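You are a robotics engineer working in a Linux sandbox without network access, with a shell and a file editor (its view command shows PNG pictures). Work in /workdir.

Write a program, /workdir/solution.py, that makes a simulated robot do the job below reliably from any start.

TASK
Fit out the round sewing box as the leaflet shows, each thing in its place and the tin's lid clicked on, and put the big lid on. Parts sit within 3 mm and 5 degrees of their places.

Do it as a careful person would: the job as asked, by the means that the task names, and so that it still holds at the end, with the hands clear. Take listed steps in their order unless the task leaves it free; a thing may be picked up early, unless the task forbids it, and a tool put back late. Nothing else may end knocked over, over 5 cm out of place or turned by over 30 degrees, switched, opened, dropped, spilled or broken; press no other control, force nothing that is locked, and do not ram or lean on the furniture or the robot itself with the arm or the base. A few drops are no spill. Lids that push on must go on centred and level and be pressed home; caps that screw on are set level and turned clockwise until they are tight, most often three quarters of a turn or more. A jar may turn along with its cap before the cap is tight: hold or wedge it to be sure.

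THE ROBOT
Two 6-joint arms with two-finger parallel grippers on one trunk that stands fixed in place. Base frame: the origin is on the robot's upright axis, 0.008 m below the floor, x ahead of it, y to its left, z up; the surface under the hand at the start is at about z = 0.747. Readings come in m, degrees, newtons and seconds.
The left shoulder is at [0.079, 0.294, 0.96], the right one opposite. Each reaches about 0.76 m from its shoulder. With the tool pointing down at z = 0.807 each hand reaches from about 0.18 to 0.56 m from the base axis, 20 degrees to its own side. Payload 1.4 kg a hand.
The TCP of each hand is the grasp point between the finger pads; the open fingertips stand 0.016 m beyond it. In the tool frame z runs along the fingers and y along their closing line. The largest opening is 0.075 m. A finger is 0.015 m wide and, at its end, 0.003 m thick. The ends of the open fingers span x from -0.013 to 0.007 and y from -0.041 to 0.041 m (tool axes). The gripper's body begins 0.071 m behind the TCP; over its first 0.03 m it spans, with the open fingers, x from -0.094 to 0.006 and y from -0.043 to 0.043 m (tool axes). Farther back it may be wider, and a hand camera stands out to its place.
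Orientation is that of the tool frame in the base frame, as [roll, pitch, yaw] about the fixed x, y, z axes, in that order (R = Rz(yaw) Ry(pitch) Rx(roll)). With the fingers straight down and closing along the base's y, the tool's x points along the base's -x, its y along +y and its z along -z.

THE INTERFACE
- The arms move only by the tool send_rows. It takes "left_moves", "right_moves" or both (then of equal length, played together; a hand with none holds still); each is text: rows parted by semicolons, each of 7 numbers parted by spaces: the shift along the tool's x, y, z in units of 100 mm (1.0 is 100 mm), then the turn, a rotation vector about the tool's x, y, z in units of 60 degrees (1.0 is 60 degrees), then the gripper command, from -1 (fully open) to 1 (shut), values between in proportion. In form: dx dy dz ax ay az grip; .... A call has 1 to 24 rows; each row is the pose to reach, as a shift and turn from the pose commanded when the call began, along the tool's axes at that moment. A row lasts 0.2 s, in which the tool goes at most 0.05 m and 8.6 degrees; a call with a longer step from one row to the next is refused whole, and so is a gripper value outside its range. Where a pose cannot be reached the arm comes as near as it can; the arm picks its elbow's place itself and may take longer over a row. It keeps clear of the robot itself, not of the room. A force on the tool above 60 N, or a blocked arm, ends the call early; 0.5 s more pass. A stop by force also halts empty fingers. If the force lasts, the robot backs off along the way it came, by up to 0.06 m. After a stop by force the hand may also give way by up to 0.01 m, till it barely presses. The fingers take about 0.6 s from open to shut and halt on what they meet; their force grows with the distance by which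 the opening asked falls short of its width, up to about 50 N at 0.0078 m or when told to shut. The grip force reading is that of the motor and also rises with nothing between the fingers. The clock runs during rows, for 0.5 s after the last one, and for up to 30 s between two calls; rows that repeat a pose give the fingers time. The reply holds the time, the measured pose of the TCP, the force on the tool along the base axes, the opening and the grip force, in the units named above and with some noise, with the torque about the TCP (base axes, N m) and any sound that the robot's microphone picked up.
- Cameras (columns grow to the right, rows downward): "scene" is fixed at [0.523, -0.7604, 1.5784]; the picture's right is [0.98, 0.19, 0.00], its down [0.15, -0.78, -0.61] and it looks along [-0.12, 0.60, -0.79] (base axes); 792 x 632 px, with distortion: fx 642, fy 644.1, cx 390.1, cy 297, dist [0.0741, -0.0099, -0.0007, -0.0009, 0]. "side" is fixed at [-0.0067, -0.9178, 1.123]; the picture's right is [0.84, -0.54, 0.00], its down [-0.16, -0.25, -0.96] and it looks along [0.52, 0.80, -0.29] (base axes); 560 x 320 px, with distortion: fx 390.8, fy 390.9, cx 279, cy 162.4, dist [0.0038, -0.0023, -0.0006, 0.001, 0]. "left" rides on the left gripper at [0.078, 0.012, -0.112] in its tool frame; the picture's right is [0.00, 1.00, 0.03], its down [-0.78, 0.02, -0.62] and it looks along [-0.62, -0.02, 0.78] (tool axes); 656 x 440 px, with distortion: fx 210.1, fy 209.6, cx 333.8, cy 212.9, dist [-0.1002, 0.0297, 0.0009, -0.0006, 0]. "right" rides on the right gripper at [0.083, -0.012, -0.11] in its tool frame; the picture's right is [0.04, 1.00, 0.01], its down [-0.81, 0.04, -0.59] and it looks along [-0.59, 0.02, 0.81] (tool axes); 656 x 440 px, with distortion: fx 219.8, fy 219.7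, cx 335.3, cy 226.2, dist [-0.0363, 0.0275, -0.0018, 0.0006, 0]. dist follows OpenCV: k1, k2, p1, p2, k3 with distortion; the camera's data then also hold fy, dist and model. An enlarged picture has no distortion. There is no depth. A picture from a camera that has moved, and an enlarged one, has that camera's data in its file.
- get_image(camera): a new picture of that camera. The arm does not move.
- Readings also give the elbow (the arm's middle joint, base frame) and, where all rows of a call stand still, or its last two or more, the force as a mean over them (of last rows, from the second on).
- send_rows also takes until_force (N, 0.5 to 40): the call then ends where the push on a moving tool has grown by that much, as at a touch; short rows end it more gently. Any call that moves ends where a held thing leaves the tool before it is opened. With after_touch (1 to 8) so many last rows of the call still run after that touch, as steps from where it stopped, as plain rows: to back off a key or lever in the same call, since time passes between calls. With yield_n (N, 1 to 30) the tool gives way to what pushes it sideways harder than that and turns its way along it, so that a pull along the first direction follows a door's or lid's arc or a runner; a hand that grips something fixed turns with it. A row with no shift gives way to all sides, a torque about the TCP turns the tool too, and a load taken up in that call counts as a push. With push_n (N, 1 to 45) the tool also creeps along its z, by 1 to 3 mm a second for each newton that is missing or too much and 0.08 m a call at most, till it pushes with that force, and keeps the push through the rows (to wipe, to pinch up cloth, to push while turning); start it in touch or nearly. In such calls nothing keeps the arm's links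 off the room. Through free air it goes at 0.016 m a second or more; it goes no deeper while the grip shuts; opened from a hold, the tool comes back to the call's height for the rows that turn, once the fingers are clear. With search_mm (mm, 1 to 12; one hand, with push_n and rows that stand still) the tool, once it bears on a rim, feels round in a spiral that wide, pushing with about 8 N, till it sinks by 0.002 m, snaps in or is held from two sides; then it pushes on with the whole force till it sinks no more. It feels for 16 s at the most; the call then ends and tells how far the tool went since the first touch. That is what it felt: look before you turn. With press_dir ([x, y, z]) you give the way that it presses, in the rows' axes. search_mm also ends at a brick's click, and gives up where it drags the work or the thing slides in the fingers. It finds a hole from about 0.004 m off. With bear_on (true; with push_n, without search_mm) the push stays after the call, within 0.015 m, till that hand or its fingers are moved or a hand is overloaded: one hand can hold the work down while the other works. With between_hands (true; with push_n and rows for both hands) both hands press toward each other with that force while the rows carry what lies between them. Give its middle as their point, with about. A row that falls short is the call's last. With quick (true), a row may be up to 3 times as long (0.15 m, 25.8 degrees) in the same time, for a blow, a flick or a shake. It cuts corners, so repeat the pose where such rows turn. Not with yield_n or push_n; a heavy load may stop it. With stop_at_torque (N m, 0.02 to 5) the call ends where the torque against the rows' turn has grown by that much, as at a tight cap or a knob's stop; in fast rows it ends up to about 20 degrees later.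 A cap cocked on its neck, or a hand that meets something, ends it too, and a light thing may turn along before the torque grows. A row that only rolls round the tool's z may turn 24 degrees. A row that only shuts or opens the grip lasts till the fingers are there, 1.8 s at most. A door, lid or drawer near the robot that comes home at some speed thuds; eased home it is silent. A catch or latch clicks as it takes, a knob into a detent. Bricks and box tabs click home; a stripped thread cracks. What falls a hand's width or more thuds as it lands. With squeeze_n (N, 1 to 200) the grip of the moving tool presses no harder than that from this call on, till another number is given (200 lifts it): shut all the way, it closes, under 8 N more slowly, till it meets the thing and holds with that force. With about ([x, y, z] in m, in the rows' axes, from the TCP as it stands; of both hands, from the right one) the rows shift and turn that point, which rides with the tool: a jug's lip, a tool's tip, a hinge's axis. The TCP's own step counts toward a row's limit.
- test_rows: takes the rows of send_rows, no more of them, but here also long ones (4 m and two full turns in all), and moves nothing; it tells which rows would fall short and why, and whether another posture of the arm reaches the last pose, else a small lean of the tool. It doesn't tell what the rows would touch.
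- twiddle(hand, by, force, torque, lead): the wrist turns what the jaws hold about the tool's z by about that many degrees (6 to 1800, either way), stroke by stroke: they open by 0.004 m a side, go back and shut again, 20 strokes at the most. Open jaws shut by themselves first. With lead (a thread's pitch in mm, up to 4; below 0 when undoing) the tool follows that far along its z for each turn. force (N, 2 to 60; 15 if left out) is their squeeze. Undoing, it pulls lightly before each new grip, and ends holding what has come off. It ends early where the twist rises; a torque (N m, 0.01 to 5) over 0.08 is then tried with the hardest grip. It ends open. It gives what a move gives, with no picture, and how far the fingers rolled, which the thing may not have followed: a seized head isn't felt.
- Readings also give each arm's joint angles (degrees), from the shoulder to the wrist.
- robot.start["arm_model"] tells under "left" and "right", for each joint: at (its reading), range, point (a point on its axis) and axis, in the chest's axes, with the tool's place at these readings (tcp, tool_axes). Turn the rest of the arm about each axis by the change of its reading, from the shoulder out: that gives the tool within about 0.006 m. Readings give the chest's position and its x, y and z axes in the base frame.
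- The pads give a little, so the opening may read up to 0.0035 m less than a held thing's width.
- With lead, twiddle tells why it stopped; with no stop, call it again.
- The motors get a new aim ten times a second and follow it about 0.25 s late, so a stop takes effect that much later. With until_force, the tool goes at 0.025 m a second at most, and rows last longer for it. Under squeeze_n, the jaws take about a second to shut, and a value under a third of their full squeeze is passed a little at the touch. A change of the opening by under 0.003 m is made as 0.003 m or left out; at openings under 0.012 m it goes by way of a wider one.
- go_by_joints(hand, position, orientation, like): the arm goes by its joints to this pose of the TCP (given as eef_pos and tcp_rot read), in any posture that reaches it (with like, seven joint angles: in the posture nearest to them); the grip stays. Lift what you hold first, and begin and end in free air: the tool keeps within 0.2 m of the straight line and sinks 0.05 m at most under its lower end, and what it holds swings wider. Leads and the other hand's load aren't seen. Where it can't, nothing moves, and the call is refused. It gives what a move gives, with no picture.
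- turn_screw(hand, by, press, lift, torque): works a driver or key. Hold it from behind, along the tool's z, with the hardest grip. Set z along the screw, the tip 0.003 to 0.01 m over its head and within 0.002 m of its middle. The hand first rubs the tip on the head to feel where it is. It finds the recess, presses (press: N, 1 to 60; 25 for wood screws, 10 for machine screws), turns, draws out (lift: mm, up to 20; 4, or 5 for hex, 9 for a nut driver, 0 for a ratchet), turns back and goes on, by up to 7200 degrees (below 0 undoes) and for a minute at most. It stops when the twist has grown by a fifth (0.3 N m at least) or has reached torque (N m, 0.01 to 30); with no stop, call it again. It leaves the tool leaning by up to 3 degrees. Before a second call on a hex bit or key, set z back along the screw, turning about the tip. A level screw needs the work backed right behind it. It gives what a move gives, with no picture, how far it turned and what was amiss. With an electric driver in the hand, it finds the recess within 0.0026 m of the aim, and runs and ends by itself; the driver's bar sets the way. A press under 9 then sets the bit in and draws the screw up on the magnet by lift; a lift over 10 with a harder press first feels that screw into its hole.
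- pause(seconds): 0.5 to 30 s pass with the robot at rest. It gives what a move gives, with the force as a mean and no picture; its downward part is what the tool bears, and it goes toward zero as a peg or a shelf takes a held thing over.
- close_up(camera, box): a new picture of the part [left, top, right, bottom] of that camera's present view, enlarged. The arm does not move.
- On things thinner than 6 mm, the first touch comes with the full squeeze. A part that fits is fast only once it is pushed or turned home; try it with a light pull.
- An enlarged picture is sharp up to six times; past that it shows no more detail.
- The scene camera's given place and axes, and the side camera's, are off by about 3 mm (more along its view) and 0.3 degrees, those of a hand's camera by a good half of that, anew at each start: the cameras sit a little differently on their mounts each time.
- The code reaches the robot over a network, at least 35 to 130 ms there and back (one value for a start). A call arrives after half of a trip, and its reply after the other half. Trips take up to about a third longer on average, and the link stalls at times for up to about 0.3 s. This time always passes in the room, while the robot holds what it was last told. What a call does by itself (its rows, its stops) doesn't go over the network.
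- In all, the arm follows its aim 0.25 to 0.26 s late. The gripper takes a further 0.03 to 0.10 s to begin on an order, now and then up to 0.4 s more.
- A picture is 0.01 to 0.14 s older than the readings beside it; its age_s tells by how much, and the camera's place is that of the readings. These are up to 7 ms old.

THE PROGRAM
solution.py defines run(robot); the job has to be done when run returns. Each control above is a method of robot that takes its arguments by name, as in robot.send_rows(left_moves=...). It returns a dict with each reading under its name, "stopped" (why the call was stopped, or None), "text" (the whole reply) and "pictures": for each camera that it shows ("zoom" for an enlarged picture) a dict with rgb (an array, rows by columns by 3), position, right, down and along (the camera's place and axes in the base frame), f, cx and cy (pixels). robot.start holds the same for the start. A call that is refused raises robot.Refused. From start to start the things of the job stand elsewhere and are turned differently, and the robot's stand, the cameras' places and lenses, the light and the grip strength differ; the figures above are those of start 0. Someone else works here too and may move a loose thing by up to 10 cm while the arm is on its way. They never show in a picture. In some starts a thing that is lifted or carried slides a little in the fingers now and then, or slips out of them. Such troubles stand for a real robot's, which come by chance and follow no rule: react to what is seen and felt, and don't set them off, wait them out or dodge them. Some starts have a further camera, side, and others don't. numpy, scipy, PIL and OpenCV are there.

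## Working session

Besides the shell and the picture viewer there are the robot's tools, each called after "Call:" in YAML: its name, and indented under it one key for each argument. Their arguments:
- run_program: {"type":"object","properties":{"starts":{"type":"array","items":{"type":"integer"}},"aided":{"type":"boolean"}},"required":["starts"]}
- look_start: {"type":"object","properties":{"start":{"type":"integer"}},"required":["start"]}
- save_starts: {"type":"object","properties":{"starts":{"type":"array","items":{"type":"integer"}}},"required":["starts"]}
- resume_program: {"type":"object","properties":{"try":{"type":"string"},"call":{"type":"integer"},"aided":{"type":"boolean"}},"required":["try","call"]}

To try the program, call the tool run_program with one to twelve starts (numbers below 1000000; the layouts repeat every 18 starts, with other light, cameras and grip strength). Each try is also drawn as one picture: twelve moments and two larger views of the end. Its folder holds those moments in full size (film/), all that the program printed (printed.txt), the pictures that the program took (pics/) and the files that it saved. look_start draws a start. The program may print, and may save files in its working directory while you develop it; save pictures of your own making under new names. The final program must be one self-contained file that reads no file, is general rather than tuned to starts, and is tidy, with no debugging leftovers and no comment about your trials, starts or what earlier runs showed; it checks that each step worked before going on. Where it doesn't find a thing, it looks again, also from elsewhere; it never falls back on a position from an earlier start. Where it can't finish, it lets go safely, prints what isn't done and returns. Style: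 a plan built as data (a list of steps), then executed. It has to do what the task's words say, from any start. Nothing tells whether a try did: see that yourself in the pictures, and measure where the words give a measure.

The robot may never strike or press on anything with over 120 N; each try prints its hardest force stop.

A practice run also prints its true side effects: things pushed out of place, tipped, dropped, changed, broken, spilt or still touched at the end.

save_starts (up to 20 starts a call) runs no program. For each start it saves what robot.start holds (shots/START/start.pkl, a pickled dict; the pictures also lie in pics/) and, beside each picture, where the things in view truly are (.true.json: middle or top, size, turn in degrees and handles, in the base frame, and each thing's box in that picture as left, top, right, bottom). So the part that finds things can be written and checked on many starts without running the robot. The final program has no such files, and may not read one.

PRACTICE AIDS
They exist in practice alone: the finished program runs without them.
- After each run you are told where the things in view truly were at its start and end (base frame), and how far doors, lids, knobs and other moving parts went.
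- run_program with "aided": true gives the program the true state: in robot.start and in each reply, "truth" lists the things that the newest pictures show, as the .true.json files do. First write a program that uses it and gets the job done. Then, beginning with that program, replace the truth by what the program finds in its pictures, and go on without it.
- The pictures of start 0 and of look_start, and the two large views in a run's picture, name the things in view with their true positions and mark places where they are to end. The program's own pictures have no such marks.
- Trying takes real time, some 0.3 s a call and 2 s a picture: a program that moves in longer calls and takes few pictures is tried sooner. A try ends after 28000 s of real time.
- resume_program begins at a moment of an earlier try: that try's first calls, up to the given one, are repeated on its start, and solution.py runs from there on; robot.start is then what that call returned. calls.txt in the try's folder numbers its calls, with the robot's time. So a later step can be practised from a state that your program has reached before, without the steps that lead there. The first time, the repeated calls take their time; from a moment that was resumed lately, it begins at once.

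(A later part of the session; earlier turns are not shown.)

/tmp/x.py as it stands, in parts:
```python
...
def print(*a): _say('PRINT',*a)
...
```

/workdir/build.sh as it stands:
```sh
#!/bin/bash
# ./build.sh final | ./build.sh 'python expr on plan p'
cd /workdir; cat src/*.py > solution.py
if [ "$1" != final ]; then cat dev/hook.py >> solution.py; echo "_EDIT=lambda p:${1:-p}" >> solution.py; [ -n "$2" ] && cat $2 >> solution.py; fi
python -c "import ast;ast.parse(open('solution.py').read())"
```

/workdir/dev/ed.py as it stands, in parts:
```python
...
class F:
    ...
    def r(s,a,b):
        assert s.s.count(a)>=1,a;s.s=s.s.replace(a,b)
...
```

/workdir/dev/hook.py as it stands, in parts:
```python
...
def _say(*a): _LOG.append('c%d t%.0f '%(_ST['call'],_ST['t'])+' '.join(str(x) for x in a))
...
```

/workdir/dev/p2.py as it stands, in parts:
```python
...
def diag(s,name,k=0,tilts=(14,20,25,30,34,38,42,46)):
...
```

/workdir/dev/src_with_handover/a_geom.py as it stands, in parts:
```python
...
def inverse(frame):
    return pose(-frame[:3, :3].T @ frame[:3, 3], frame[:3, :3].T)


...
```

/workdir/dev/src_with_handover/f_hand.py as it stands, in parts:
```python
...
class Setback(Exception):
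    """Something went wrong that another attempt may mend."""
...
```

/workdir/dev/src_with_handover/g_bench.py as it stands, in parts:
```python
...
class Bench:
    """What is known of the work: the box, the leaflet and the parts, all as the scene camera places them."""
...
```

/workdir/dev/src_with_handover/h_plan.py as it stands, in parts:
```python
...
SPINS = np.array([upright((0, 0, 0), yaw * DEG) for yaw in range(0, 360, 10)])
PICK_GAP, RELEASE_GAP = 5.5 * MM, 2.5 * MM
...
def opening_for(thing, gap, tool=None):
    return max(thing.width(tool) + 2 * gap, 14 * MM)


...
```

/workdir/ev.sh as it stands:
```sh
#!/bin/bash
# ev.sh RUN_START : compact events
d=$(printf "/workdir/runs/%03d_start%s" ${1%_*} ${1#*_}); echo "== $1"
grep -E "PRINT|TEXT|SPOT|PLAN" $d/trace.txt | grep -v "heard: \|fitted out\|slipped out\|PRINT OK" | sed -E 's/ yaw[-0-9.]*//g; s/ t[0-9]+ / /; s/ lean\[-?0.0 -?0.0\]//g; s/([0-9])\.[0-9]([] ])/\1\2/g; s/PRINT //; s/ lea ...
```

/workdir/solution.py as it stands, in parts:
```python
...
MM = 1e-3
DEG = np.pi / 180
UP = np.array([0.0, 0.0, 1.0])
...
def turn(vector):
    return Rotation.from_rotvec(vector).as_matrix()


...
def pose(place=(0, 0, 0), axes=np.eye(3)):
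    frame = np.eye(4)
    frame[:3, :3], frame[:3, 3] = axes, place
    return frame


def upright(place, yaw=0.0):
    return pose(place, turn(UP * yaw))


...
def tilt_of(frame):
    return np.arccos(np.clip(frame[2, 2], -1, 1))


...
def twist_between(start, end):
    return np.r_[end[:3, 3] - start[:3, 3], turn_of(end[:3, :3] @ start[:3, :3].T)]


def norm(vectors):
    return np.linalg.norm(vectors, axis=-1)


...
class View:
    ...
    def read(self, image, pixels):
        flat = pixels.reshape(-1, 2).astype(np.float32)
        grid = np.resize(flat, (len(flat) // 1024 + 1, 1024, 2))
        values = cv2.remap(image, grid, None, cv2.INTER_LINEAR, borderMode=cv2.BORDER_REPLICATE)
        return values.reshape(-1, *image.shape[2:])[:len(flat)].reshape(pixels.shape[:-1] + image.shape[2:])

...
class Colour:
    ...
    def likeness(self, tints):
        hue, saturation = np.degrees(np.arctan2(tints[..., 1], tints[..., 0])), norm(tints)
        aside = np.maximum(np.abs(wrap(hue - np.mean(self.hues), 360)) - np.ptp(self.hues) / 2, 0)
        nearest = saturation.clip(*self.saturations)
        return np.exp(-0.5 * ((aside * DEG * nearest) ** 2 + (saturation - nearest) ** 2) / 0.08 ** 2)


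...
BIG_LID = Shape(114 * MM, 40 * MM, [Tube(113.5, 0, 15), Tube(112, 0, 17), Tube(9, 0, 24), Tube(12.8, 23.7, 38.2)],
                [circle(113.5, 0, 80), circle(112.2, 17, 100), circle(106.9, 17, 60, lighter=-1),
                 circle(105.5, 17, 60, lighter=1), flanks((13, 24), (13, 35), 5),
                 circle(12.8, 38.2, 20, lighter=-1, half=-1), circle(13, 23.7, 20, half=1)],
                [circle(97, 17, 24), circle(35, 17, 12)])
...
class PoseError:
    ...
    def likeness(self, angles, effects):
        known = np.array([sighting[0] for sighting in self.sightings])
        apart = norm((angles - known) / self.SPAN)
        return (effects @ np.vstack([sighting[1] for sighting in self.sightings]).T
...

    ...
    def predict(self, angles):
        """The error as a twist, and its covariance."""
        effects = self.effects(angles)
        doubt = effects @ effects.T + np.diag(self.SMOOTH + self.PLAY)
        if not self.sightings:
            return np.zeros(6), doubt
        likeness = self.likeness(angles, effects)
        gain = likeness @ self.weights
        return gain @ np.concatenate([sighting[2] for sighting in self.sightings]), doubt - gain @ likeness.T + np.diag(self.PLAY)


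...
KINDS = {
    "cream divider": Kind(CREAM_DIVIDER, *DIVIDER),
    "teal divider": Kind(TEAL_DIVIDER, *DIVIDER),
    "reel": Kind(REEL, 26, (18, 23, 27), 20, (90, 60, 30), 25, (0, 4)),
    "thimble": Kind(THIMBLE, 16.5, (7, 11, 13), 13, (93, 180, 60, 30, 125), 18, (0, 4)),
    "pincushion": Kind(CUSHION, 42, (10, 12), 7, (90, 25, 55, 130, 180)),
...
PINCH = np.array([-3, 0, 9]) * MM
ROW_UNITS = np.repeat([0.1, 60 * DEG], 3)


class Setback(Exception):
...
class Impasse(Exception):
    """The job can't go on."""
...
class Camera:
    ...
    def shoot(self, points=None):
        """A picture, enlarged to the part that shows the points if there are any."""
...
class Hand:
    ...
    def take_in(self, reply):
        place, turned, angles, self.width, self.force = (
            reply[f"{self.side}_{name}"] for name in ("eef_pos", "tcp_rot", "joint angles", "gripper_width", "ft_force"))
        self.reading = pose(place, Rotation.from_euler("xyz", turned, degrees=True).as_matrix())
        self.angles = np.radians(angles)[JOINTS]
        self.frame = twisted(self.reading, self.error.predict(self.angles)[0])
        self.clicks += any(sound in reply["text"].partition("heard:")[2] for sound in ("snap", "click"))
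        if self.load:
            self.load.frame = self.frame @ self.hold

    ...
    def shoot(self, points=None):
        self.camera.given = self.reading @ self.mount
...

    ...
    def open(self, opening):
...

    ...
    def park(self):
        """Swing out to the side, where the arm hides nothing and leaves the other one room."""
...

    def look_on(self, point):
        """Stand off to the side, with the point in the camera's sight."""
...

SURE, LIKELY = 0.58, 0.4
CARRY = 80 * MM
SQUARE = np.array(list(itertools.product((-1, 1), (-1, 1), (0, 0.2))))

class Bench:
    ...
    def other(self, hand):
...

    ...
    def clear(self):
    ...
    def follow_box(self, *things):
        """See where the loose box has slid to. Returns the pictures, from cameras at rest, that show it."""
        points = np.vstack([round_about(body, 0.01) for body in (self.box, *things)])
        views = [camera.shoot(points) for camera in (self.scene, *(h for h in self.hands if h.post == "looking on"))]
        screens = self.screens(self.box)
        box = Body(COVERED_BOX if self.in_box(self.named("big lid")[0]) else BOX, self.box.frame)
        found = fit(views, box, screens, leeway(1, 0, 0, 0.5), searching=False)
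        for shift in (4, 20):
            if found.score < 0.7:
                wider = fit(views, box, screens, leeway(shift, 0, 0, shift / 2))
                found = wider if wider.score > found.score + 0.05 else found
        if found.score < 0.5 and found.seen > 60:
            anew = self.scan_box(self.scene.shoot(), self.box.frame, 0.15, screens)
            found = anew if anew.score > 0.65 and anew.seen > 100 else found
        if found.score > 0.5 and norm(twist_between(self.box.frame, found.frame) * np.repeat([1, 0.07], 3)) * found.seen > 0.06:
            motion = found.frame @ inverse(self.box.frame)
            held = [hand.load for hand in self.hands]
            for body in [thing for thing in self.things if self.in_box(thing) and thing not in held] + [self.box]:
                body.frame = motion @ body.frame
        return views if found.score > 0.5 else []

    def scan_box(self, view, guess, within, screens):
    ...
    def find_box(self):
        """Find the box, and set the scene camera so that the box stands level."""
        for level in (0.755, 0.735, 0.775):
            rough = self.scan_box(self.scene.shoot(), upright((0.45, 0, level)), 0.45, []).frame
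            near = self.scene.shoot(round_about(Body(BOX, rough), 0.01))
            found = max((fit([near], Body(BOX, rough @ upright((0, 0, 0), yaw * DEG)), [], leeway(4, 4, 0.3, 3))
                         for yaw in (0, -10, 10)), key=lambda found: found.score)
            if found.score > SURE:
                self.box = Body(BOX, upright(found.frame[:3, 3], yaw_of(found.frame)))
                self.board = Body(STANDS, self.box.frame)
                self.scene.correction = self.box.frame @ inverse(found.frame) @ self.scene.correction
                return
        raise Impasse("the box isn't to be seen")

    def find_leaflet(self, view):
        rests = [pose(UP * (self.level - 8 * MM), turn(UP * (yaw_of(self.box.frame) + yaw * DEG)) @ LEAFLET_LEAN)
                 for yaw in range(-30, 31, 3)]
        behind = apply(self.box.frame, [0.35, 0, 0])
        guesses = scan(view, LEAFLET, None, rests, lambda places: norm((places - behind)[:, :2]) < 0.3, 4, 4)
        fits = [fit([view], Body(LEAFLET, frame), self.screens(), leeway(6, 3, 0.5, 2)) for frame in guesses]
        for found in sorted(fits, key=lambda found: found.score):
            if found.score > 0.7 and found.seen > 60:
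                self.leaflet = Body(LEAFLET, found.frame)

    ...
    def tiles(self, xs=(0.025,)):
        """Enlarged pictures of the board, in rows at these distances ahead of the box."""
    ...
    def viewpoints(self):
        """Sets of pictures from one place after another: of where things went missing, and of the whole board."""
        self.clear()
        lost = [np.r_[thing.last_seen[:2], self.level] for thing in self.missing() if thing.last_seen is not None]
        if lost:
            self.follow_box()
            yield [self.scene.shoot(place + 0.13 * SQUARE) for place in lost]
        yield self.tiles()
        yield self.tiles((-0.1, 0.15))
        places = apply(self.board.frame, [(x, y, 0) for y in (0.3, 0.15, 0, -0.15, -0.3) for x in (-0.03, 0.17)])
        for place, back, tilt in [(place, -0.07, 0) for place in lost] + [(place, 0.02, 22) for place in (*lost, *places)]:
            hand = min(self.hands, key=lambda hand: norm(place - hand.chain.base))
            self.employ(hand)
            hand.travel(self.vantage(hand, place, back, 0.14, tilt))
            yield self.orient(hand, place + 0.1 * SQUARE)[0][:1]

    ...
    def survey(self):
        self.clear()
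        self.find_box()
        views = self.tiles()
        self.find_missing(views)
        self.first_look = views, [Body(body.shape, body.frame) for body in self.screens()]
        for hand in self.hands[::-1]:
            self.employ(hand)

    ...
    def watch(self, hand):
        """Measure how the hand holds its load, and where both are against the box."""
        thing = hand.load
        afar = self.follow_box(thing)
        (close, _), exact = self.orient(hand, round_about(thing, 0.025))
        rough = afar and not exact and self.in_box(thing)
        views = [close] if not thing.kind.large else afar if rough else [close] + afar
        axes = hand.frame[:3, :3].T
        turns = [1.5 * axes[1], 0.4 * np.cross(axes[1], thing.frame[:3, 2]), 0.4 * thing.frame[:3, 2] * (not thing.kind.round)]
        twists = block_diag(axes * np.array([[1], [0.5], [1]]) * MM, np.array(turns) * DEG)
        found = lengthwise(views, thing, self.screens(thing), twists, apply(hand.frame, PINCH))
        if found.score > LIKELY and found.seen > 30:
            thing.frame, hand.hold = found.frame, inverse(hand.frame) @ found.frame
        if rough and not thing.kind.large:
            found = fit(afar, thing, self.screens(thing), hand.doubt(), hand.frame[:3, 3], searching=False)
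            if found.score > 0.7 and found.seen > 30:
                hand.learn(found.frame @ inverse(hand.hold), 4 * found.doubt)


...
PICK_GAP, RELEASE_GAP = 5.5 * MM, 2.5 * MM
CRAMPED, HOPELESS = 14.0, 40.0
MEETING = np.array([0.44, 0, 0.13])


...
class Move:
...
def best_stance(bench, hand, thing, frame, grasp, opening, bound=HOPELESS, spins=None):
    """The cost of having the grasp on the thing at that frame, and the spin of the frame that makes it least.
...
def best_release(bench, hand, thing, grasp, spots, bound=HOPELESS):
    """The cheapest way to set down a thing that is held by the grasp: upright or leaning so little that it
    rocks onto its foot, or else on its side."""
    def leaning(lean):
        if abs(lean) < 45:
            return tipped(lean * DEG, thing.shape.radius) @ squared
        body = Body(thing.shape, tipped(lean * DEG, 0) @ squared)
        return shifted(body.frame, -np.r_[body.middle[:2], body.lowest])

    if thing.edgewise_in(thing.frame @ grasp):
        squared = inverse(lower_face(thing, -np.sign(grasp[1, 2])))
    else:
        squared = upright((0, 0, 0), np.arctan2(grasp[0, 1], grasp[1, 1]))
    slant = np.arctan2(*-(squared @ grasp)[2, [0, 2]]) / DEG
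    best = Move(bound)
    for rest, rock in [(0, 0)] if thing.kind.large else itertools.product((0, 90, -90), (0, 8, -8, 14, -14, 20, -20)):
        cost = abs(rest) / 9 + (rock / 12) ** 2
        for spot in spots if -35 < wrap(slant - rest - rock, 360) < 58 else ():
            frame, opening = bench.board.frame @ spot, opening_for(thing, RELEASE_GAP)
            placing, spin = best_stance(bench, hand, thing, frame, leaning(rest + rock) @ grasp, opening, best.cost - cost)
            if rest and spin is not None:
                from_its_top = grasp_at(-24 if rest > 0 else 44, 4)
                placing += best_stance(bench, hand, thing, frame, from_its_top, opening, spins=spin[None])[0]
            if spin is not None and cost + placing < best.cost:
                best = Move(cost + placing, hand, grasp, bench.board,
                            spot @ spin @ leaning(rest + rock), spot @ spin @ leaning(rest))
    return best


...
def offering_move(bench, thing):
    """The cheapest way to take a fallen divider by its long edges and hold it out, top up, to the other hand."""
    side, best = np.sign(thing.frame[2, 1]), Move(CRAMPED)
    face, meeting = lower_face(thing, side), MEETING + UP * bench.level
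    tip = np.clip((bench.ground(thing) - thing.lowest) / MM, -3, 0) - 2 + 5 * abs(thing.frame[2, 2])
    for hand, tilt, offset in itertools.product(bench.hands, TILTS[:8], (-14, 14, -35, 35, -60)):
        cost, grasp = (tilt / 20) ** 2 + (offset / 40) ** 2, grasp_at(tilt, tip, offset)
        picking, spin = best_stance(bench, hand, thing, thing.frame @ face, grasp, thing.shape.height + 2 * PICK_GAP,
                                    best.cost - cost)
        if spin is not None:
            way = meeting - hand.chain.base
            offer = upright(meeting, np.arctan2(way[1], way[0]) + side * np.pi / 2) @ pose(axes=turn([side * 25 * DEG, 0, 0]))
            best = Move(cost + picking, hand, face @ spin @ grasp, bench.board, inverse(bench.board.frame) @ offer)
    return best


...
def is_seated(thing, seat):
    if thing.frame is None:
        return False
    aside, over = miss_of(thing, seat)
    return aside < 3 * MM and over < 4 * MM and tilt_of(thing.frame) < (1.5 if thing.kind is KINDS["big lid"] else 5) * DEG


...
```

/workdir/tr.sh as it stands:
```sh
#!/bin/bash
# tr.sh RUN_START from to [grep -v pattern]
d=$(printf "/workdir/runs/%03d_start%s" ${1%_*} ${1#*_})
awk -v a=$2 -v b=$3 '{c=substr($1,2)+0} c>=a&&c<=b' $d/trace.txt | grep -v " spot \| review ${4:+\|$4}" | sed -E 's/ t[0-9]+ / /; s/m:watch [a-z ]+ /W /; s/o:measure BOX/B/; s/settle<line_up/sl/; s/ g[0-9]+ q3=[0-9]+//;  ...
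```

```bash
cd /workdir; n=thimble; for f in runs/01[3-7]_*/trace.txt; do grep "m:inspect $n" $f | awk -v f=$f '{for(i=1;i<=NF;i++) if($i ~ /^[01]\.[0-9]+\/[0-9]+$/) {if($i>m[$1]) m[$1]=$i}} END{for(k in m) print m[k], substr(f,6,12), k}'; done | sort | awk '{if(NR<=14) printf "%s; ", $0} END{print " n=" NR}'; ./py near.py 15 16 | tail -30 | cut -c1-170
```

```text
0.67/154 013_start12/ c282; 0.70/102 015_start112 c464; 0.71/159 014_start15/ c422; 0.71/86 014_start0/t c225; 0.72/151 013_start15/ c294; 0.72/91 016_start118 c441; 0.73/125 014_start12/ c283; 0.74/123 013_start12/ c225; 0.74/123 017_start143 c544; 0.74/146 015_start115 c457; 0.74/94 015_start109 c562; 0.75/110 015_start113 c438; 0.75/129 016_start119 c485; 0.75/167 015_start108 c500;  n=63
015_108 relays 0 | 
015_109 relays 0 | F350 sight orange reel 0.13/116 e91.6 l0; F667 o:carry BOX 0.59/374 e0.0 l0; F681 follow_box BOX 0.45/117 e0.0 l0; F686 follow_box BOX 0.44/126 e0.0 l0
015_110 relays 0 | 
015_111 relays 1 | F598 m:inspect pincushion 0.79/203 e0.6 l3; F620 o:watch BOX 0.58/172 e0.0 l0; F661 follow_box BOX 0.44/112 e0.0 l0; F667 follow_box BOX 0.48/110 e0.0 
015_112 relays 0 | F528 sight pincushion 0.54/119 e2.2 l0; F555 m:inspect pincushion 0.72/207 e2.4 l4
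015_113 relays 0 | F521 m:inspect pincushion 0.75/207 e0.8 l3; F587 follow_box BOX 0.54/98 e0.0 l0
015_115 relays 0 | 
015_116 relays 3 | F293 m:inspect teal divider 0.89/234 e2.4 l1; F467 sight purple reel 0.16/120 e82.7 l0; F659 o:watch BOX 0.54/60 e0.0 l0; F668 m:inspect tin 0.79/115 e
015_117 relays 0 | 
016_114 relays 0 | F343 sight yellow reel 0.35/117 e66.5 l0
016_118 relays 0 | F525 m:inspect pincushion 0.77/199 e0.8 l3
016_119 relays 0 | 
016_120 relays 0 | F543 m:inspect pincushion 0.71/197 e0.9 l3; F613 follow_box BOX 0.49/138 e0.0 l0
016_121 relays 1 | F680 follow_box BOX 0.53/111 e0.0 l0
016_122 relays 0 | F612 follow_box BOX 0.48/92 e0.0 l0; F618 follow_box BOX 0.48/105 e0.0 l0
016_123 relays 0 | c29 cream divider lower x2; c114 teal divider lower x2
016_124 relays 0 | F595 follow_box BOX 0.52/105 e0.0 l0
016_125 relays 0 | F537 m:inspect pincushion 0.72/207 e1.5 l3; F611 follow_box BOX 0.53/124 e0.0 l0
```

```bash
cd /workdir; diff -rq src dev/src_with_handover; cat dev/ed.py; ./py - <<'E'
from ed import F
with F('d') as e:
    e.r('''        return gain @ np.concatenate([sighting[2] for sighting in self.sightings]), doubt - gain @ likeness.T + np.diag(self.PLAY)
''','''        errors = np.concatenate([sighting[2] for sighting in self.sightings])
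        return gain @ errors, doubt - gain @ likeness.T + np.diag(self.PLAY)
''')
with F('f') as e:
    e.r('''        place, turned, angles, self.width, self.force = (
            reply[f"{self.side}_{name}"] for name in ("eef_pos", "tcp_rot", "joint angles", "gripper_width", "ft_force"))
''','''        place, turned, angles, self.width, self.force = (reply[f"{self.side}_{name}"] for name in READINGS)
''')
    e.r('''ROW_UNITS = np.repeat([0.1, 60 * DEG], 3)
''','''ROW_UNITS = np.repeat([0.1, 60 * DEG], 3)
READINGS = ("eef_pos", "tcp_rot", "joint angles", "gripper_width", "ft_force")
''')
with F('g') as e:
    e.r('''        if found.score > 0.5 and norm(twist_between(self.box.frame, found.frame) * np.repeat([1, 0.07], 3)) * found.seen > 0.06:
''','''        slid = norm(twist_between(self.box.frame, found.frame) * np.repeat([1, 0.07], 3))
        if found.score > 0.5 and slid * found.seen > 0.06:
''')
    e.r('''        for place, back, tilt in [(place, -0.07, 0) for place in lost] + [(place, 0.02, 22) for place in (*lost, *places)]:
''','''        looks = [(place, -0.07, 0) for place in lost] + [(place, 0.02, 22) for place in (*lost, *places)]
        for place, back, tilt in looks:
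''')
    e.r('''        axes = hand.frame[:3, :3].T
        turns = [1.5 * axes[1], 0.4 * np.cross(axes[1], thing.frame[:3, 2]), 0.4 * thing.frame[:3, 2] * (not thing.kind.round)]
''','''        axes, own = hand.frame[:3, :3].T, thing.frame[:3, 2]
        turns = [1.5 * axes[1], 0.4 * np.cross(axes[1], own), 0.4 * own * (not thing.kind.round)]
''')
    e.r('''        for level in (0.755, 0.735, 0.775):
            rough = self.scan_box(self.scene.shoot(), upright((0.45, 0, level)), 0.45, []).frame
''','''        for camera, rise in ((camera, rise) for camera in self.box_viewpoints() for rise in (0, -0.02, 0.02)):
            rough = self.scan_box(camera.shoot(), upright(WORKPLACE + UP * rise), 0.45, []).frame
''')
    e.r('''        raise Impasse("the box isn't to be seen")
''','''        raise Impasse("the box isn't to be seen")

    def box_viewpoints(self):
        self.clear()
        yield self.scene
        for hand in self.hands:
            self.other(hand).park()
            hand.look_on(WORKPLACE)
            yield self.scene
            yield hand
''')
    e.r('''        self.clear()
        self.find_box()
        views = self.tiles()
''','''        self.find_box()
        self.clear()
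        views = self.tiles()
''')
    e.r('''CARRY = 80 * MM
''','''CARRY = 80 * MM  # how high over the board things are carried
WORKPLACE = np.array([0.45, 0, 0.755])  # the middle of what both arms reach, just over the table
''')
    e.r('''SURE, LIKELY = 0.58, 0.4
''','''SURE, LIKELY = 0.58, 0.4  # scores of a fit
''')
with F('h') as e:
    e.r('''MEETING = np.array([0.44, 0, 0.13])
''','''MEETING = np.array([0.44, 0, 0.13])  # where one hand takes over from the other, with the height over the board
''')
    e.r('''CRAMPED, HOPELESS = 14.0, 40.0
''','''CRAMPED, HOPELESS = 14.0, 40.0  # costs of a move
''')
    e.r('''            placing, spin = best_stance(bench, hand, thing, frame, leaning(rest + rock) @ grasp, opening, best.cost - cost)
''','''            tool = leaning(rest + rock) @ grasp
            placing, spin = best_stance(bench, hand, thing, frame, tool, opening, best.cost - cost)
''')
    e.r('''            way = meeting - hand.chain.base
            offer = upright(meeting, np.arctan2(way[1], way[0]) + side * np.pi / 2) @ pose(axes=turn([side * 25 * DEG, 0, 0]))
''','''            way, lean = meeting - hand.chain.base, pose(axes=turn([side * 25 * DEG, 0, 0]))
            offer = upright(meeting, np.arctan2(way[1], way[0]) + side * np.pi / 2) @ lean
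''')
with F('i') as e:
    e.r('''    return aside < 3 * MM and over < 4 * MM and tilt_of(thing.frame) < (1.5 if thing.kind is KINDS["big lid"] else 5) * DEG
''','''    return aside < 3 * MM and over < 4 * MM and tilt_of(thing.frame) < (1.5 if thing.shape is BIG_LID else 5) * DEG
''')
E
./build.sh final; awk 'length>120{print FILENAME": "FNR": "length}' src/*.py; python - <<'E'
import ast,re,builtins,symtable
src=open('/workdir/solution.py').read();t=ast.parse(src)
names=set()
for n in ast.walk(t):
    if isinstance(n,(ast.FunctionDef,ast.ClassDef)): names.add(n.name)
    if isinstance(n,ast.Name) and isinstance(n.ctx,ast.Store): names.add(n.id)
    if isinstance(n,ast.Attribute) and isinstance(n.ctx,ast.Store): names.add(n.attr)
    if isinstance(n,ast.alias): names.add(n.asname or n.name)
loads={n.id for n in ast.walk(t) if isinstance(n,ast.Name) and isinstance(n.ctx,ast.Load)}|{n.attr for n in ast.walk(t) if isinstance(n,ast.Attribute) and isinstance(n.ctx,ast.Load)}
print('never read:',sorted(names-loads))
top=symtable.symtable(src,'s','exec');G={s.get_name() for s in top.get_symbols() if s.is_assigned() or s.is_imported()}
def walk(tb):
    for s in tb.get_symbols():
        if s.is_global() and s.is_referenced() and s.get_name() not in G and not hasattr(builtins,s.get_name()): print('undefined',tb.get_name(),s.get_name())
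    for c in tb.get_children(): walk(c)
walk(top)
for f in ast.walk(t):
    if isinstance(f,ast.FunctionDef):
        L={n.id for n in ast.walk(f) if isinstance(n,ast.Name) and isinstance(n.ctx,ast.Load)}
        S={n.id for n in ast.walk(f) if isinstance(n,ast.Name) and isinstance(n.ctx,ast.Store)}|{a.arg for a in f.args.args}
        if S-L-{'_','self'}: print('unused in',f.name,S-L-{'_','self'})
print(re.findall(r'open\(|pickle|truth',src))
E
wc -l solution.py
```

```text
import re
class F:
    def __init__(s,c):
        import glob;s.p=glob.glob('/workdir/src/%s_*.py'%c)[0];s.s=open(s.p).read()
    def __enter__(s): return s
    def __exit__(s,e,*a):
        if not e: open(s.p,'w').write(s.s)
    def r(s,a,b):
        assert s.s.count(a)>=1,a;s.s=s.s.replace(a,b)
    def span(s,name):
        m=re.search(r'^( *)def %s\(.*\n(?:(?:\1 +.*)?\n)*'%name,s.s,re.M);assert m,name
        return m.start(),m.start()+len(m.group(0).rstrip('\n'))+1
    def f(s,name,new):
        a,b=s.span(name);rest=s.s[b:]
        s.s=s.s[:a]+(new.lstrip('\n')+rest if new else rest.lstrip('\n'))
src/i_job.py: 89: 122
never read: ['_', '__init__', 'run', 'scale']
['open(', 'open(', 'open(', 'open(']
2065 solution.py
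```

```bash
cd /workdir; ./py - <<'E'
from ed import F
with F('a') as e:
    e.s='''"""Fit out the round sewing box as its leaflet shows, click the tin's lid on and put the big lid on.

The box, the parts and the hands themselves are found by fitting their outlines to the cameras' pictures.
make_plan lists the steps; execute repeats a step till the pictures show that it is done.
"""
'''+e.s
with F('b') as e: e.f('scale','')
with F('f') as e:
    e.r('''            reply = self.robot.send_rows(**{f"{self.side}_moves": text}, **options)
''','''            try:
                reply = self.robot.send_rows(**{f"{self.side}_moves": text}, **options)
            except self.robot.Refused as refusal:
                raise Setback(f"the {self.side} arm refused a move: {refusal}") from refusal
''')
with F('i') as e:
    e.r('''        opening = opening_for(thing, RELEASE_GAP, hand.frame)
        if best_stance(bench, hand, thing, move.target, inverse(hand.hold), opening, move.cost + 8, SPINS[:1])[1] is None:
''','''        opening = opening_for(thing, RELEASE_GAP, hand.frame)
        if best_stance(bench, hand, thing, move.target, grasp, opening, move.cost + 8, SPINS[:1])[1] is None:
''')
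    e.r('''    slide = twist_between(move.grasp, inverse(hand.hold))
''','''    grasp = inverse(hand.hold)
    slide = twist_between(move.grasp, grasp)
''')
E
grep -n "\.scale(" dev/*.py | head -3
cat > /tmp/y.py <<'E'
_bv=Bench.box_viewpoints
def _bv2(self):
    skip=2 if int(abs(self.scene.given[0,3])*1e4)%2 else 4
    for k,c in enumerate(_bv(self)):
        if k>=skip: _say('PRINT viewpoint',k);yield c
Bench.box_viewpoints=_bv2
E
./build.sh 'p[:1]' /tmp/y.py; rm -rf runs/*/pics
```

```text
dev/t2.py:13:        f=res[0][2];px=v.project(P);r=v.scale(P)*.02;s=100/r
```

Call:
run_program:
  starts: [3,15,16]
  aided: true

```text
start 3: the program ran to its end; ended at 196 s after 146 calls; force stops 0; side effects: none; picture: runs/022_start3/film.png
truly, at the start (base frame, m): cream divider middle [0.565, 0.197, 0.773], turned 174.0 degrees; teal divider middle [0.561, 0.171, 0.773], turned 174.0 degrees; red cotton reel middle [0.493, 0.075, 0.773], turned -131.0 degrees; orange cotton reel middle [0.55, 0.118, 0.773], turned -93.0 degrees; yellow cotton reel middle [0.453, -0.024, 0.773], turned -94.0 degrees; purple cotton reel middle [0.494, 0.129, 0.773], turned 159.0 degrees; blue cotton reel middle [0.416, 0.118, 0.773], turned 95.0 degrees; green cotton reel middle [0.553, 0.022, 0.773], turned -83.0 degrees; thimble middle [0.413, 0.04, 0.766], turned 150.0 degrees; thimble middle [0.505, -0.03, 0.766], turned -48.0 degrees; pincushion middle [0.605, 0.111, 0.773], turned -42.0 degrees; button tin middle [0.661, 0.054, 0.769], turned -178.0 degrees; sewing box lid middle [0.412, -0.446, 0.775], turned 82.0 degrees; button tin lid middle [0.655, -0.052, 0.76], turned -20.0 degrees; round sewing box middle [0.5, -0.169, 0.781], turned -96.0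 degrees; sewing project board middle [0.525, -0.172, 0.755], turned -96.0 degrees
truly, at the end (base frame, m): cream divider middle [0.5, -0.169, 0.779], turned -96.0 degrees; teal divider middle [0.561, 0.171, 0.773], turned 174.0 degrees; red cotton reel middle [0.434, 0.061, 0.773], turned -125.0 degrees; orange cotton reel middle [0.55, 0.118, 0.773], turned -93.0 degrees; yellow cotton reel middle [0.453, -0.024, 0.773], turned -94.0 degrees; purple cotton reel middle [0.494, 0.129, 0.773], turned 159.0 degrees; blue cotton reel middle [0.416, 0.118, 0.773], turned 95.0 degrees; green cotton reel middle [0.553, 0.022, 0.773], turned -83.0 degrees; thimble middle [0.413, 0.04, 0.766], turned 150.0 degrees; thimble middle [0.505, -0.03, 0.766], turned -48.0 degrees; pincushion middle [0.605, 0.111, 0.773], turned -42.0 degrees; button tin middle [0.661, 0.054, 0.769], turned -178.0 degrees; sewing box lid middle [0.412, -0.446, 0.775], turned 82.0 degrees; button tin lid middle [0.655, -0.052, 0.76], turned -20.0 degrees
cream divider into its guides: no longer where it was: red reel
The box is fitted out and closed.
calls 146 pics 79 sim 196 real 278 cpu 42

start 15: the program ran to its end; ended at 189 s after 199 calls; force stops 0; side effects: none; picture: runs/022_start15/film.png
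truly, at the start (base frame, m): cream divider middle [0.507, 0.259, 0.763], turned 180.0 degrees; teal divider middle [0.506, 0.214, 0.763], turned 180.0 degrees; red cotton reel middle [0.395, 0.152, 0.763], turned -17.0 degrees; orange cotton reel middle [0.493, 0.17, 0.763], turned 55.0 degrees; yellow cotton reel middle [0.549, 0.063, 0.763], turned 14.0 degrees; purple cotton reel middle [0.624, -0.137, 0.763], turned 111.0 degrees; blue cotton reel middle [0.451, 0.167, 0.763], turned -19.0 degrees; green cotton reel middle [0.515, 0.045, 0.763], turned 8.0 degrees; thimble middle [0.409, 0.057, 0.756], turned -49.0 degrees; thimble middle [0.448, -0.276, 0.756], turned 144.0 degrees; pincushion middle [0.566, 0.169, 0.763], turned 97.0 degrees; button tin middle [0.598, 0.081, 0.759], turned -129.0 degrees; sewing box lid middle [0.514, -0.403, 0.765], turned -45.0 degrees; button tin lid middle [0.626, 0.005, 0.75], turned 104.0 degrees; round sewing box middle [0.479, -0.131, 0.771], turned -90.0 degrees; sewing project board middle [0.504, -0.131, 0.745], turned -90.0 degrees
truly, at the end (base frame, m): cream divider middle [0.479, -0.134, 0.769], turned 90.0 degrees; teal divider middle [0.506, 0.214, 0.763], turned 180.0 degrees; red cotton reel middle [0.395, 0.152, 0.763], turned -17.0 degrees; orange cotton reel middle [0.493, 0.17, 0.763], turned 55.0 degrees; yellow cotton reel middle [0.549, 0.063, 0.763], turned 14.0 degrees; purple cotton reel middle [0.624, -0.137, 0.763], turned 111.0 degrees; blue cotton reel middle [0.451, 0.167, 0.763], turned -19.0 degrees; green cotton reel middle [0.515, 0.045, 0.763], turned 8.0 degrees; thimble middle [0.409, 0.057, 0.756], turned -49.0 degrees; thimble middle [0.448, -0.276, 0.756], turned 144.0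 degrees; pincushion middle [0.566, 0.169, 0.763], turned 97.0 degrees; button tin middle [0.598, 0.081, 0.759], turned -129.0 degrees; sewing box lid middle [0.514, -0.403, 0.765], turned -45.0 degrees; button tin lid middle [0.626, 0.005, 0.75], turned 104.0 degrees
The box is fitted out and closed.
calls 199 pics 115 sim 188 real 335 cpu 44

start 16: the program ran to its end; ended at 137 s after 98 calls; force stops 0; side effects: none; picture: runs/022_start16/film.png
truly, at the start (base frame, m): cream divider middle [0.43, 0.194, 0.773], turned 177.0 degrees; teal divider middle [0.458, 0.255, 0.773], turned 174.0 degrees; red cotton reel middle [0.336, 0.135, 0.773], turned 124.0 degrees; orange cotton reel middle [0.448, 0.019, 0.773], turned -143.0 degrees; yellow cotton reel middle [0.439, 0.069, 0.773], turned -137.0 degrees; green cotton reel middle [0.316, 0.059, 0.773], turned 36.0 degrees; blue cotton reel middle [0.497, 0.148, 0.773], turned -11.0 degrees; purple cotton reel middle [0.432, 0.143, 0.773], turned 121.0 degrees; thimble middle [0.398, 0.063, 0.766], turned -20.0 degrees; thimble middle [0.369, 0.053, 0.766], turned 131.0 degrees; pincushion middle [0.55, 0.144, 0.773], turned -127.0 degrees; button tin middle [0.562, 0.072, 0.769], turned -72.0 degrees; sewing box lid middle [0.305, -0.382, 0.775], turned -138.0 degrees; button tin lid middle [0.558, -0.047, 0.761], turned -45.0 degrees; round sewing box middle [0.389, -0.129, 0.781], turned -96.0 degrees; sewing project board middle [0.414, -0.132, 0.755], turned -96.0 degrees
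truly, at the end (base frame, m): cream divider middle [0.389, -0.13, 0.779], turned 84.0 degrees; teal divider middle [0.458, 0.255, 0.773], turned 174.0 degrees; red cotton reel middle [0.336, 0.135, 0.773], turned 124.0 degrees; orange cotton reel middle [0.448, 0.019, 0.773], turned -143.0 degrees; yellow cotton reel middle [0.439, 0.069, 0.773], turned -137.0 degrees; green cotton reel middle [0.316, 0.059, 0.773], turned 36.0 degrees; blue cotton reel middle [0.497, 0.148, 0.773], turned -11.0 degrees; purple cotton reel middle [0.432, 0.143, 0.773], turned 121.0 degrees; thimble middle [0.398, 0.063, 0.766], turned -20.0 degrees; thimble middle [0.369, 0.053, 0.766], turned 131.0 degrees; pincushion middle [0.55, 0.144, 0.773], turned -127.0 degrees; button tin middle [0.562, 0.072, 0.769], turned -72.0 degrees; sewing box lid middle [0.305, -0.382, 0.775], turned -138.0 degrees; button tin lid middle [0.558, -0.047, 0.761], turned -45.0 degrees
The box is fitted out and closed.
calls 98 pics 54 sim 137 real 190 cpu 32
```

```bash
cd /workdir; for s in 3 15 16; do ./ev.sh 22_$s; done; W=125 ./tr.sh 22_15 45 199 | grep " lo \| W " | awk '/ W /{if($1!=p)print; p=$1; next}{print}' | head -60
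```

```text
== 22_3
c3 viewpoint 2
c33 PLAN cream divider left cost 0 tilt 14 from [26 371 -1] to [-15 170 0] 0
c68 PLAN cream divider right cost 0 tilt 14 from [-15 169 -0] [0 0] to [0 0 6] 46
 !no longer where it was: red reel
c81 SPOT red reel 1 0.3s [-90 222 0] TRUE[-89 222 0] tilt 0
c81 PLAN cream divider right cost 0 tilt 14 from [-15 169 -0] [0 0] to [0 0 6] 46
== 22_15
c3 viewpoint 2
c31 PLAN cream divider left cost 0 tilt 38 from [25 389 -0] to [0 0 6] 46
== 22_16
c3 viewpoint 2
c35 PLAN cream divider left cost 0 tilt 20 from [4 325 -0] to [0 0 6] 46
c91 l lo [0.6 0.5 2.7] F [0 -0 2] w3.0 [0.4 -1.1 54.9] [-0.3 0.3] yaw-90.2 
c92 l lo [-0.1 1.3 1.7] F [2 0 1] w3.0 [-0.3 -0.0 48.9] [-0.3 0.3] yaw-90.2 
c97 l lo [-0.5 0.3 3.2] F [1 2 3] w3.0 [-0.7 -0.8 45.5] [-0.2 0.5] yaw-90.1 
c98 l lo [-0.4 -0.1 5.0] F [-1 1 2] w3.0 [-0.4 -1.2 42.2] [-0.2 0.5] yaw-90.0 
c136 l lo [-1.3 0.5 1.7] F [-3 2 -0] w3.0 [0.2 -0.3 54.5] [-0.1 0.1] yaw-90.1 
c137 l lo [-0.7 0.0 1.3] F [1 -1 1] w3.0 [0.7 -0.8 49.1] [-0.2 0.2] yaw-90.1 
c142 l lo [-1.1 -0.9 2.5] F [2 -1 0] w3.0 [0.1 -1.5 45.4] [0.0 0.5] yaw-90.0 
c143 l lo [-1.7 -1.2 3.7] F [2 -1 2] w3.0 [-0.5 -1.5 41.7] [0.1 0.7] yaw-90.1 
c166 l lo [-0.2 0.3 1.7] F [-3 3 -1] w3.0 [-0.2 0.6 50.1] [-0.1 -0.4] yaw-89.9 
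c167 l lo [-0.4 -0.4 2.6] F [-0 -0 1] w3.0 [-0.3 -0.5 46.0] [-0.2 -0.3] yaw-90.0 
c172 l lo [-0.2 0.3 2.7] F [0 1 0] w3.0 [0.2 0.4 41.0] [0.0 -0.3] yaw-89.9 
c173 l lo [-0.6 -0.2 1.8] F [-0 1 1] w3.0 [-0.2 -0.2 35.1] [0.0 -0.4] yaw-90.0 
c178 l lo [0.0 0.7 -1.9] F [4 -4 -1] w3.0 [0.4 0.4 26.7] [-0.1 -0.1] yaw-89.9 
c179 l lo [0.1 0.3 2.1] F [-0 0 1] w3.0 [0.5 -0.2 25.7] [-0.1 -0.0] yaw-89.9 
c180 l lo [-0.2 0.9 0.9] F [1 -0 1] w3.0 [0.0 0.2 19.6] [-0.1 0.0] yaw-89.9 
c181 l lo [-0.2 1.0 1.6] F [-4 2 0] w3.0 [0.1 0.1 15.2] [-0.1 0.0] yaw-89.9 
c182 l lo [-0.5 1.3 2.0] F [1 -0 1] w3.0 [-0.2 0.3 10.7] [-0.1 0.0] yaw-89.9 
c183 l lo [-0.6 -0.2 5.3] F [4 -1 8] w3.0 [-0.5 -1.8 6.1] [0.2 0.4] yaw-90.2 
```

```bash
cd /workdir; W=135 ./tr.sh 22_15 42 104 | grep -v "follow_box" | awk '/ W /{l=$0; next} {if(l)print l; l=""; print}' | head -60
```

```text
c42 l settle<pick [-1.6 -0.1 -0.1] F [-2 0 2] w14.6 tip [-2.5 387.5 15.4] 
c43 l settle<pick [-1.8 -0.4 -0.3] F [-2 1 2] w14.6 tip [-2.1 387.3 15.2] 
c44 l shut<pick [0.0 -0.1 0.5] F [-2 2 2] w3.0 tip [-0.2 387.7 16.2] {'squeeze_n': 45}
c45 F171 sight cream divider 0.73/58 [27.0 386.4 -4.1] [0.0 0.0] yaw-0.5 d[0.6 -1.1 -0.5] TRUE[24 390 0] 0
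c46 l lift<carry [0.4 0.6 -1.4] F [0 -1 -2] w3.0 [28.5 387.2 88.6] [0.1 0.1] yaw-0.3 
c47 l travel<carry [1.6 -0.5 2.5] F [-5 4 -1] w3.0 [2.1 -0.5 92.5] [-0.5 0.0] yaw-89.7 
c48 r travel<look_on [0.1 -1.6 0.3] F [-2 3 -2] w75.0 tip [-113.6 -305.7 177.6] 
c50 F172 o:carry BOX 0.78/818 [-0.3 2.6 0.6 0.6 -0.4 -0.4]
c54 F174 o:watch BOX 0.89/1071 [0.2 0.5 -0.0 0.3 -0.0 0.2]
c54 F175 m:lengthwise cream divider 0.73/225 [3.3 4.3 92.1] [-0.9 -2.9] yaw-89.4 d[0.9 4.0 -0.2] TRUE[3 4 86] 3
c54 F176 m:lengthwise cream divider 0.63/227 [2.8 3.7 91.5] [-0.7 -4.0] yaw-89.6 d[0.4 3.4 -0.8] TRUE[3 4 86] 3
c54 F177 m:lengthwise cream divider 0.74/225 [3.2 4.1 92.7] [-0.6 -3.5] yaw-89.5 d[0.8 3.8 0.4] TRUE[3 4 86] 3
c54 F178 m:lengthwise cream divider 0.74/225 [3.3 4.5 92.2] [-0.9 -2.9] yaw-89.3 d[0.9 4.2 -0.1] TRUE[3 4 86] 3
c55 l settle<carry [0.1 0.7 -1.6] F [7 -5 0] w3.0 [0.1 1.0 88.1] [-0.1 -0.6] yaw-90.0 
c59 F180 o:watch BOX 0.89/1055 [-1.9 -1.9 -1.0 0.1 0.1 -0.3]
c59 F181 m:lengthwise cream divider 0.78/218 [-2.1 -0.6 86.7] [-0.0 -1.0] yaw-90.3 d[-0.1 0.2 -0.4] TRUE[-2 -1 85] 1
c59 F182 m:lengthwise cream divider 0.74/218 [-2.2 -1.3 86.5] [-0.3 -0.6] yaw-90.3 d[-0.3 -0.5 -0.6] TRUE[-2 -1 85] 1
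c59 F183 m:lengthwise cream divider 0.78/218 [-2.1 -0.7 86.7] [-0.0 -1.0] yaw-90.3 d[-0.1 0.2 -0.4] TRUE[-2 -1 85] 1
c59 F184 m:lengthwise cream divider 0.78/218 [-2.1 -0.6 86.7] [-0.0 -1.0] yaw-90.3 d[-0.1 0.2 -0.5] TRUE[-2 -1 85] 1
c60 l sl [0.3 -0.4 3.4] F [0 0 2] w3.0 [0.7 0.1 60.2] [-0.3 -0.5] yaw-90.0 
c61 l sl [-0.8 0.8 -1.4] F [5 -2 -1] w3.0 [-1.2 0.8 53.8] [0.1 -0.1] yaw-90.0 
c62 l sl [-1.5 1.0 -2.8] F [1 -1 -2] w3.0 [-1.3 0.7 53.9] [0.1 -0.1] yaw-90.0 
c63 l sl [0.6 0.2 -0.5] F [-3 1 -1] w3.0 [1.7 -0.5 57.9] [-0.3 0.2] yaw-89.9 
c67 F186 o:watch BOX 0.88/1009 [1.0 1.2 1.1 -0.0 -0.1 0.0]
c67 F187 m:lengthwise cream divider 0.77/223 [3.3 1.1 59.6] [-0.4 0.2] yaw-89.9 d[0.5 0.4 0.6] TRUE[3 1 59] 0
c67 F188 m:lengthwise cream divider 0.50/226 [3.0 -4.0 61.2] [-0.9 2.6] yaw-89.8 d[0.1 -4.6 2.2] TRUE[3 1 59] 0
c67 F189 m:lengthwise cream divider 0.77/223 [3.3 1.1 59.6] [-0.4 0.1] yaw-89.9 d[0.5 0.4 0.6] TRUE[3 1 59] 0
c67 F190 m:lengthwise cream divider 0.77/223 [3.3 1.1 59.6] [-0.4 0.2] yaw-89.9 d[0.5 0.4 0.6] TRUE[3 1 59] 0
c68 l sl [0.9 0.7 0.3] F [-4 2 -1] w3.0 [1.2 0.2 58.2] [-0.2 0.1] yaw-89.9 
c69 l sl [1.0 0.3 0.9] F [-1 1 0] w3.0 [0.7 -0.3 58.2] [-0.1 0.1] yaw-90.0 
c70 l sl [0.2 1.0 -0.4] F [-3 2 -0] w3.0 [-0.4 0.7 56.3] [0.0 -0.1] yaw-89.9 
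c71 l sl [0.0 1.4 -0.6] F [-2 2 -2] w3.0 [-0.4 0.7 56.4] [0.0 -0.1] yaw-89.9 
c75 F192 o:watch BOX 0.88/990 [1.4 1.7 0.2 -0.0 -0.0 0.2]
c75 F193 m:lengthwise cream divider 0.77/227 [1.2 2.8 56.4] [0.1 -0.2] yaw-89.7 d[0.1 0.5 -0.1] TRUE[1 2 56] 0
c75 F194 m:lengthwise cream divider 0.57/232 [1.0 -0.7 56.0] [0.2 0.3] yaw-89.5 d[-0.1 -3.0 -0.5] TRUE[1 2 56] 0
c75 F195 m:lengthwise cream divider 0.76/227 [1.2 2.9 56.4] [0.1 -0.2] yaw-89.7 d[0.1 0.6 -0.1] TRUE[1 2 56] 0
c75 F196 m:lengthwise cream divider 0.77/227 [1.2 2.9 56.4] [0.1 -0.2] yaw-89.7 d[0.1 0.5 -0.1] TRUE[1 2 56] 0
c76 l sl [1.2 0.8 1.9] F [-5 3 -0] w3.0 [0.8 -0.6 59.1] [0.0 0.1] yaw-90.1 
c77 l sl [1.4 0.7 2.8] F [-0 1 1] w3.0 [0.5 -0.4 59.0] [0.1 0.1] yaw-90.0 
c78 l sl [0.8 1.3 2.1] F [1 0 1] w3.0 [-0.5 0.6 57.2] [0.4 -0.1] yaw-90.0 
c82 F198 o:watch BOX 0.88/995 [0.9 1.1 0.6 -0.0 -0.0 0.2]
c82 F199 m:lengthwise cream divider 0.77/224 [0.5 0.8 57.8] [0.3 -0.1] yaw-89.9 d[0.1 -0.8 0.1] TRUE[1 1 57] 0
c82 F200 m:lengthwise cream divider 0.60/227 [0.1 0.1 56.6] [0.3 -0.8] yaw-90.1 d[-0.4 -1.4 -1.2] TRUE[1 1 57] 0
c82 F201 m:lengthwise cream divider 0.61/228 [0.2 0.0 55.7] [-0.4 -0.2] yaw-90.0 d[-0.2 -1.5 -2.0] TRUE[1 1 57] 0
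c82 F202 m:lengthwise cream divider 0.78/224 [0.5 0.8 57.8] [0.3 -0.1] yaw-89.9 d[0.1 -0.8 0.1] TRUE[1 1 57] 0
c83 l sl [0.7 1.9 0.7] F [1 -1 0] w3.0 [-0.5 1.4 55.9] [0.5 -0.2] yaw-90.0 
c84 l sl [-0.2 2.3 -0.6] F [2 -1 1] w3.0 [-1.4 1.1 55.0] [0.4 -0.3] yaw-90.2 
c85 l sl [-0.7 2.1 -2.1] F [-0 1 -0] w3.0 [-1.0 0.4 54.6] [0.1 0.0] yaw-90.1 
c86 l sl [0.6 0.8 -1.1] F [-2 0 -2] w3.0 [0.8 -1.3 57.0] [-0.3 0.3] yaw-90.2 
c90 F204 o:watch BOX 0.88/1000 [-0.2 0.0 -0.8 0.1 0.1 0.0]
c90 F205 m:lengthwise cream divider 0.77/227 [0.2 -0.8 56.4] [-0.2 0.2] yaw-90.2 d[-0.3 0.6 0.3] TRUE[0 -1 56] 0
c90 F206 m:lengthwise cream divider 0.51/223 [0.5 -6.6 60.2] [-0.3 3.9] yaw-89.6 d[-0.1 -5.3 4.1] TRUE[0 -1 56] 0
c90 F207 m:lengthwise cream divider 0.77/227 [0.2 -0.7 56.4] [-0.2 0.2] yaw-90.2 d[-0.3 0.6 0.3] TRUE[0 -1 56] 0
c90 F208 m:lengthwise cream divider 0.77/227 [0.2 -0.7 56.4] [-0.2 0.2] yaw-90.2 d[-0.3 0.6 0.3] TRUE[0 -1 56] 0
c91 l lo [0.6 0.5 2.7] F [0 -0 2] w3.0 [0.4 -1.1 54.9] [-0.3 0.3] yaw-90.2 
c92 l lo [-0.1 1.3 1.7] F [2 0 1] w3.0 [-0.3 -0.0 48.9] [-0.3 0.3] yaw-90.2 
c96 F210 o:watch BOX 0.88/974 [-0.0 -0.3 0.9 -0.0 -0.1 0.0]
c96 F211 m:lengthwise cream divider 0.80/211 [-0.4 -1.3 49.6] [-0.3 0.5] yaw-90.3 d[-0.1 -0.9 -0.2] TRUE[0 -1 48] 1
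c96 F212 m:lengthwise cream divider 0.63/212 [-0.7 -1.9 47.5] [-1.1 0.4] yaw-90.3 d[-0.4 -1.5 -2.3] TRUE[0 -1 48] 1
c96 F213 m:lengthwise cream divider 0.80/212 [-0.4 -1.1 49.5] [-0.3 0.5] yaw-90.3 d[-0.1 -0.7 -0.3] TRUE[0 -1 48] 1
```

```bash
cd /workdir; ./build.sh final; rm -rf runs/*/pics; cp solution.py dev/final_v1.py; awk 'length>120{print FNR}' solution.py; grep -n "#" solution.py | cut -c1-150; tail -22 solution.py
```

```text
23:# ---------------------------------------------------------------- geometry
139:# ---------------------------------------------------------------- outlines
140:# An outline is a table with a row for each sample of an edge: its place (3), the edge's
141:# direction (3) and the way to its lighter side (3, zero where either may be).
265:# ---------------------------------------------------------------- pictures
363:# ---------------------------------------------------------------- fitting shapes to pictures
371:    all_round: float = 0.0  # the score with all sides of the outline counting alike
469:# ---------------------------------------------------------------- looking for things
541:# ---------------------------------------------------------------- the kit (millimetres)
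542:# The box's frame has its origin under its middle, x toward the pegs and y to the left.
621:# The leaflet's frame has its origin in the middle of its lower edge, z up the sheet and y to the left.
640:# ---------------------------------------------------------------- the robot (millimetres)
645:# A finger's sections from its tip up: z, from x, to x, thickness.
685:# ---------------------------------------------------------------- the arms' kinematics and errors
794:# ---------------------------------------------------------------- the things of the job
800:    width: float  # between the pads
801:    tips: tuple  # heights of the fingertips over its foot, the better first
802:    gate: float  # the height over its seat at which it begins to go in
803:    leans: tuple  # the degrees by which it may lie tipped after a fall
805:    offsets: tuple = (0,)  # how far ahead of its middle it may be held, the better first
929:# ---------------------------------------------------------------- cameras and hands
1168:# ---------------------------------------------------------------- what is where
1170:SURE, LIKELY = 0.58, 0.4  # scores of a fit
1171:CARRY = 80 * MM  # how high over the board things are carried
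1172:WORKPLACE = np.array([0.45, 0, 0.755])  # the middle of what both arms reach, just over the table
1555:# ---------------------------------------------------------------- choosing how to take hold
1561:CRAMPED, HOPELESS = 14.0, 40.0  # costs of a move
1562:MEETING = np.array([0.44, 0, 0.13])  # where one hand takes over from the other, with the height over the board
1771:# ---------------------------------------------------------------- handling
2000:# ---------------------------------------------------------------- the plan
            if hand.load:
                hand.glide(shifted(hand.frame, UP * (bench.ground(hand.load) - hand.load.lowest)), 5 * MM)
                let_go(bench, hand)
            hand.park()
        except Setback as setback:
            print(f"Withdrawing: {setback}")


def run(robot):
    bench, plan = Bench(robot), None
    try:
        bench.survey()
        plan = make_plan(bench, bench.read_leaflet())
        while plan:
            execute(bench, plan[0])
            plan.pop(0)
        print("The box is fitted out and closed.")
    except (Impasse, Setback, robot.Refused) as reason:
        print(f"Stopped: {reason}")
        print("Not done: " + ("; ".join(step.title for step in plan) if plan else "everything"))
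    if bench.board:
        withdraw(bench)
```

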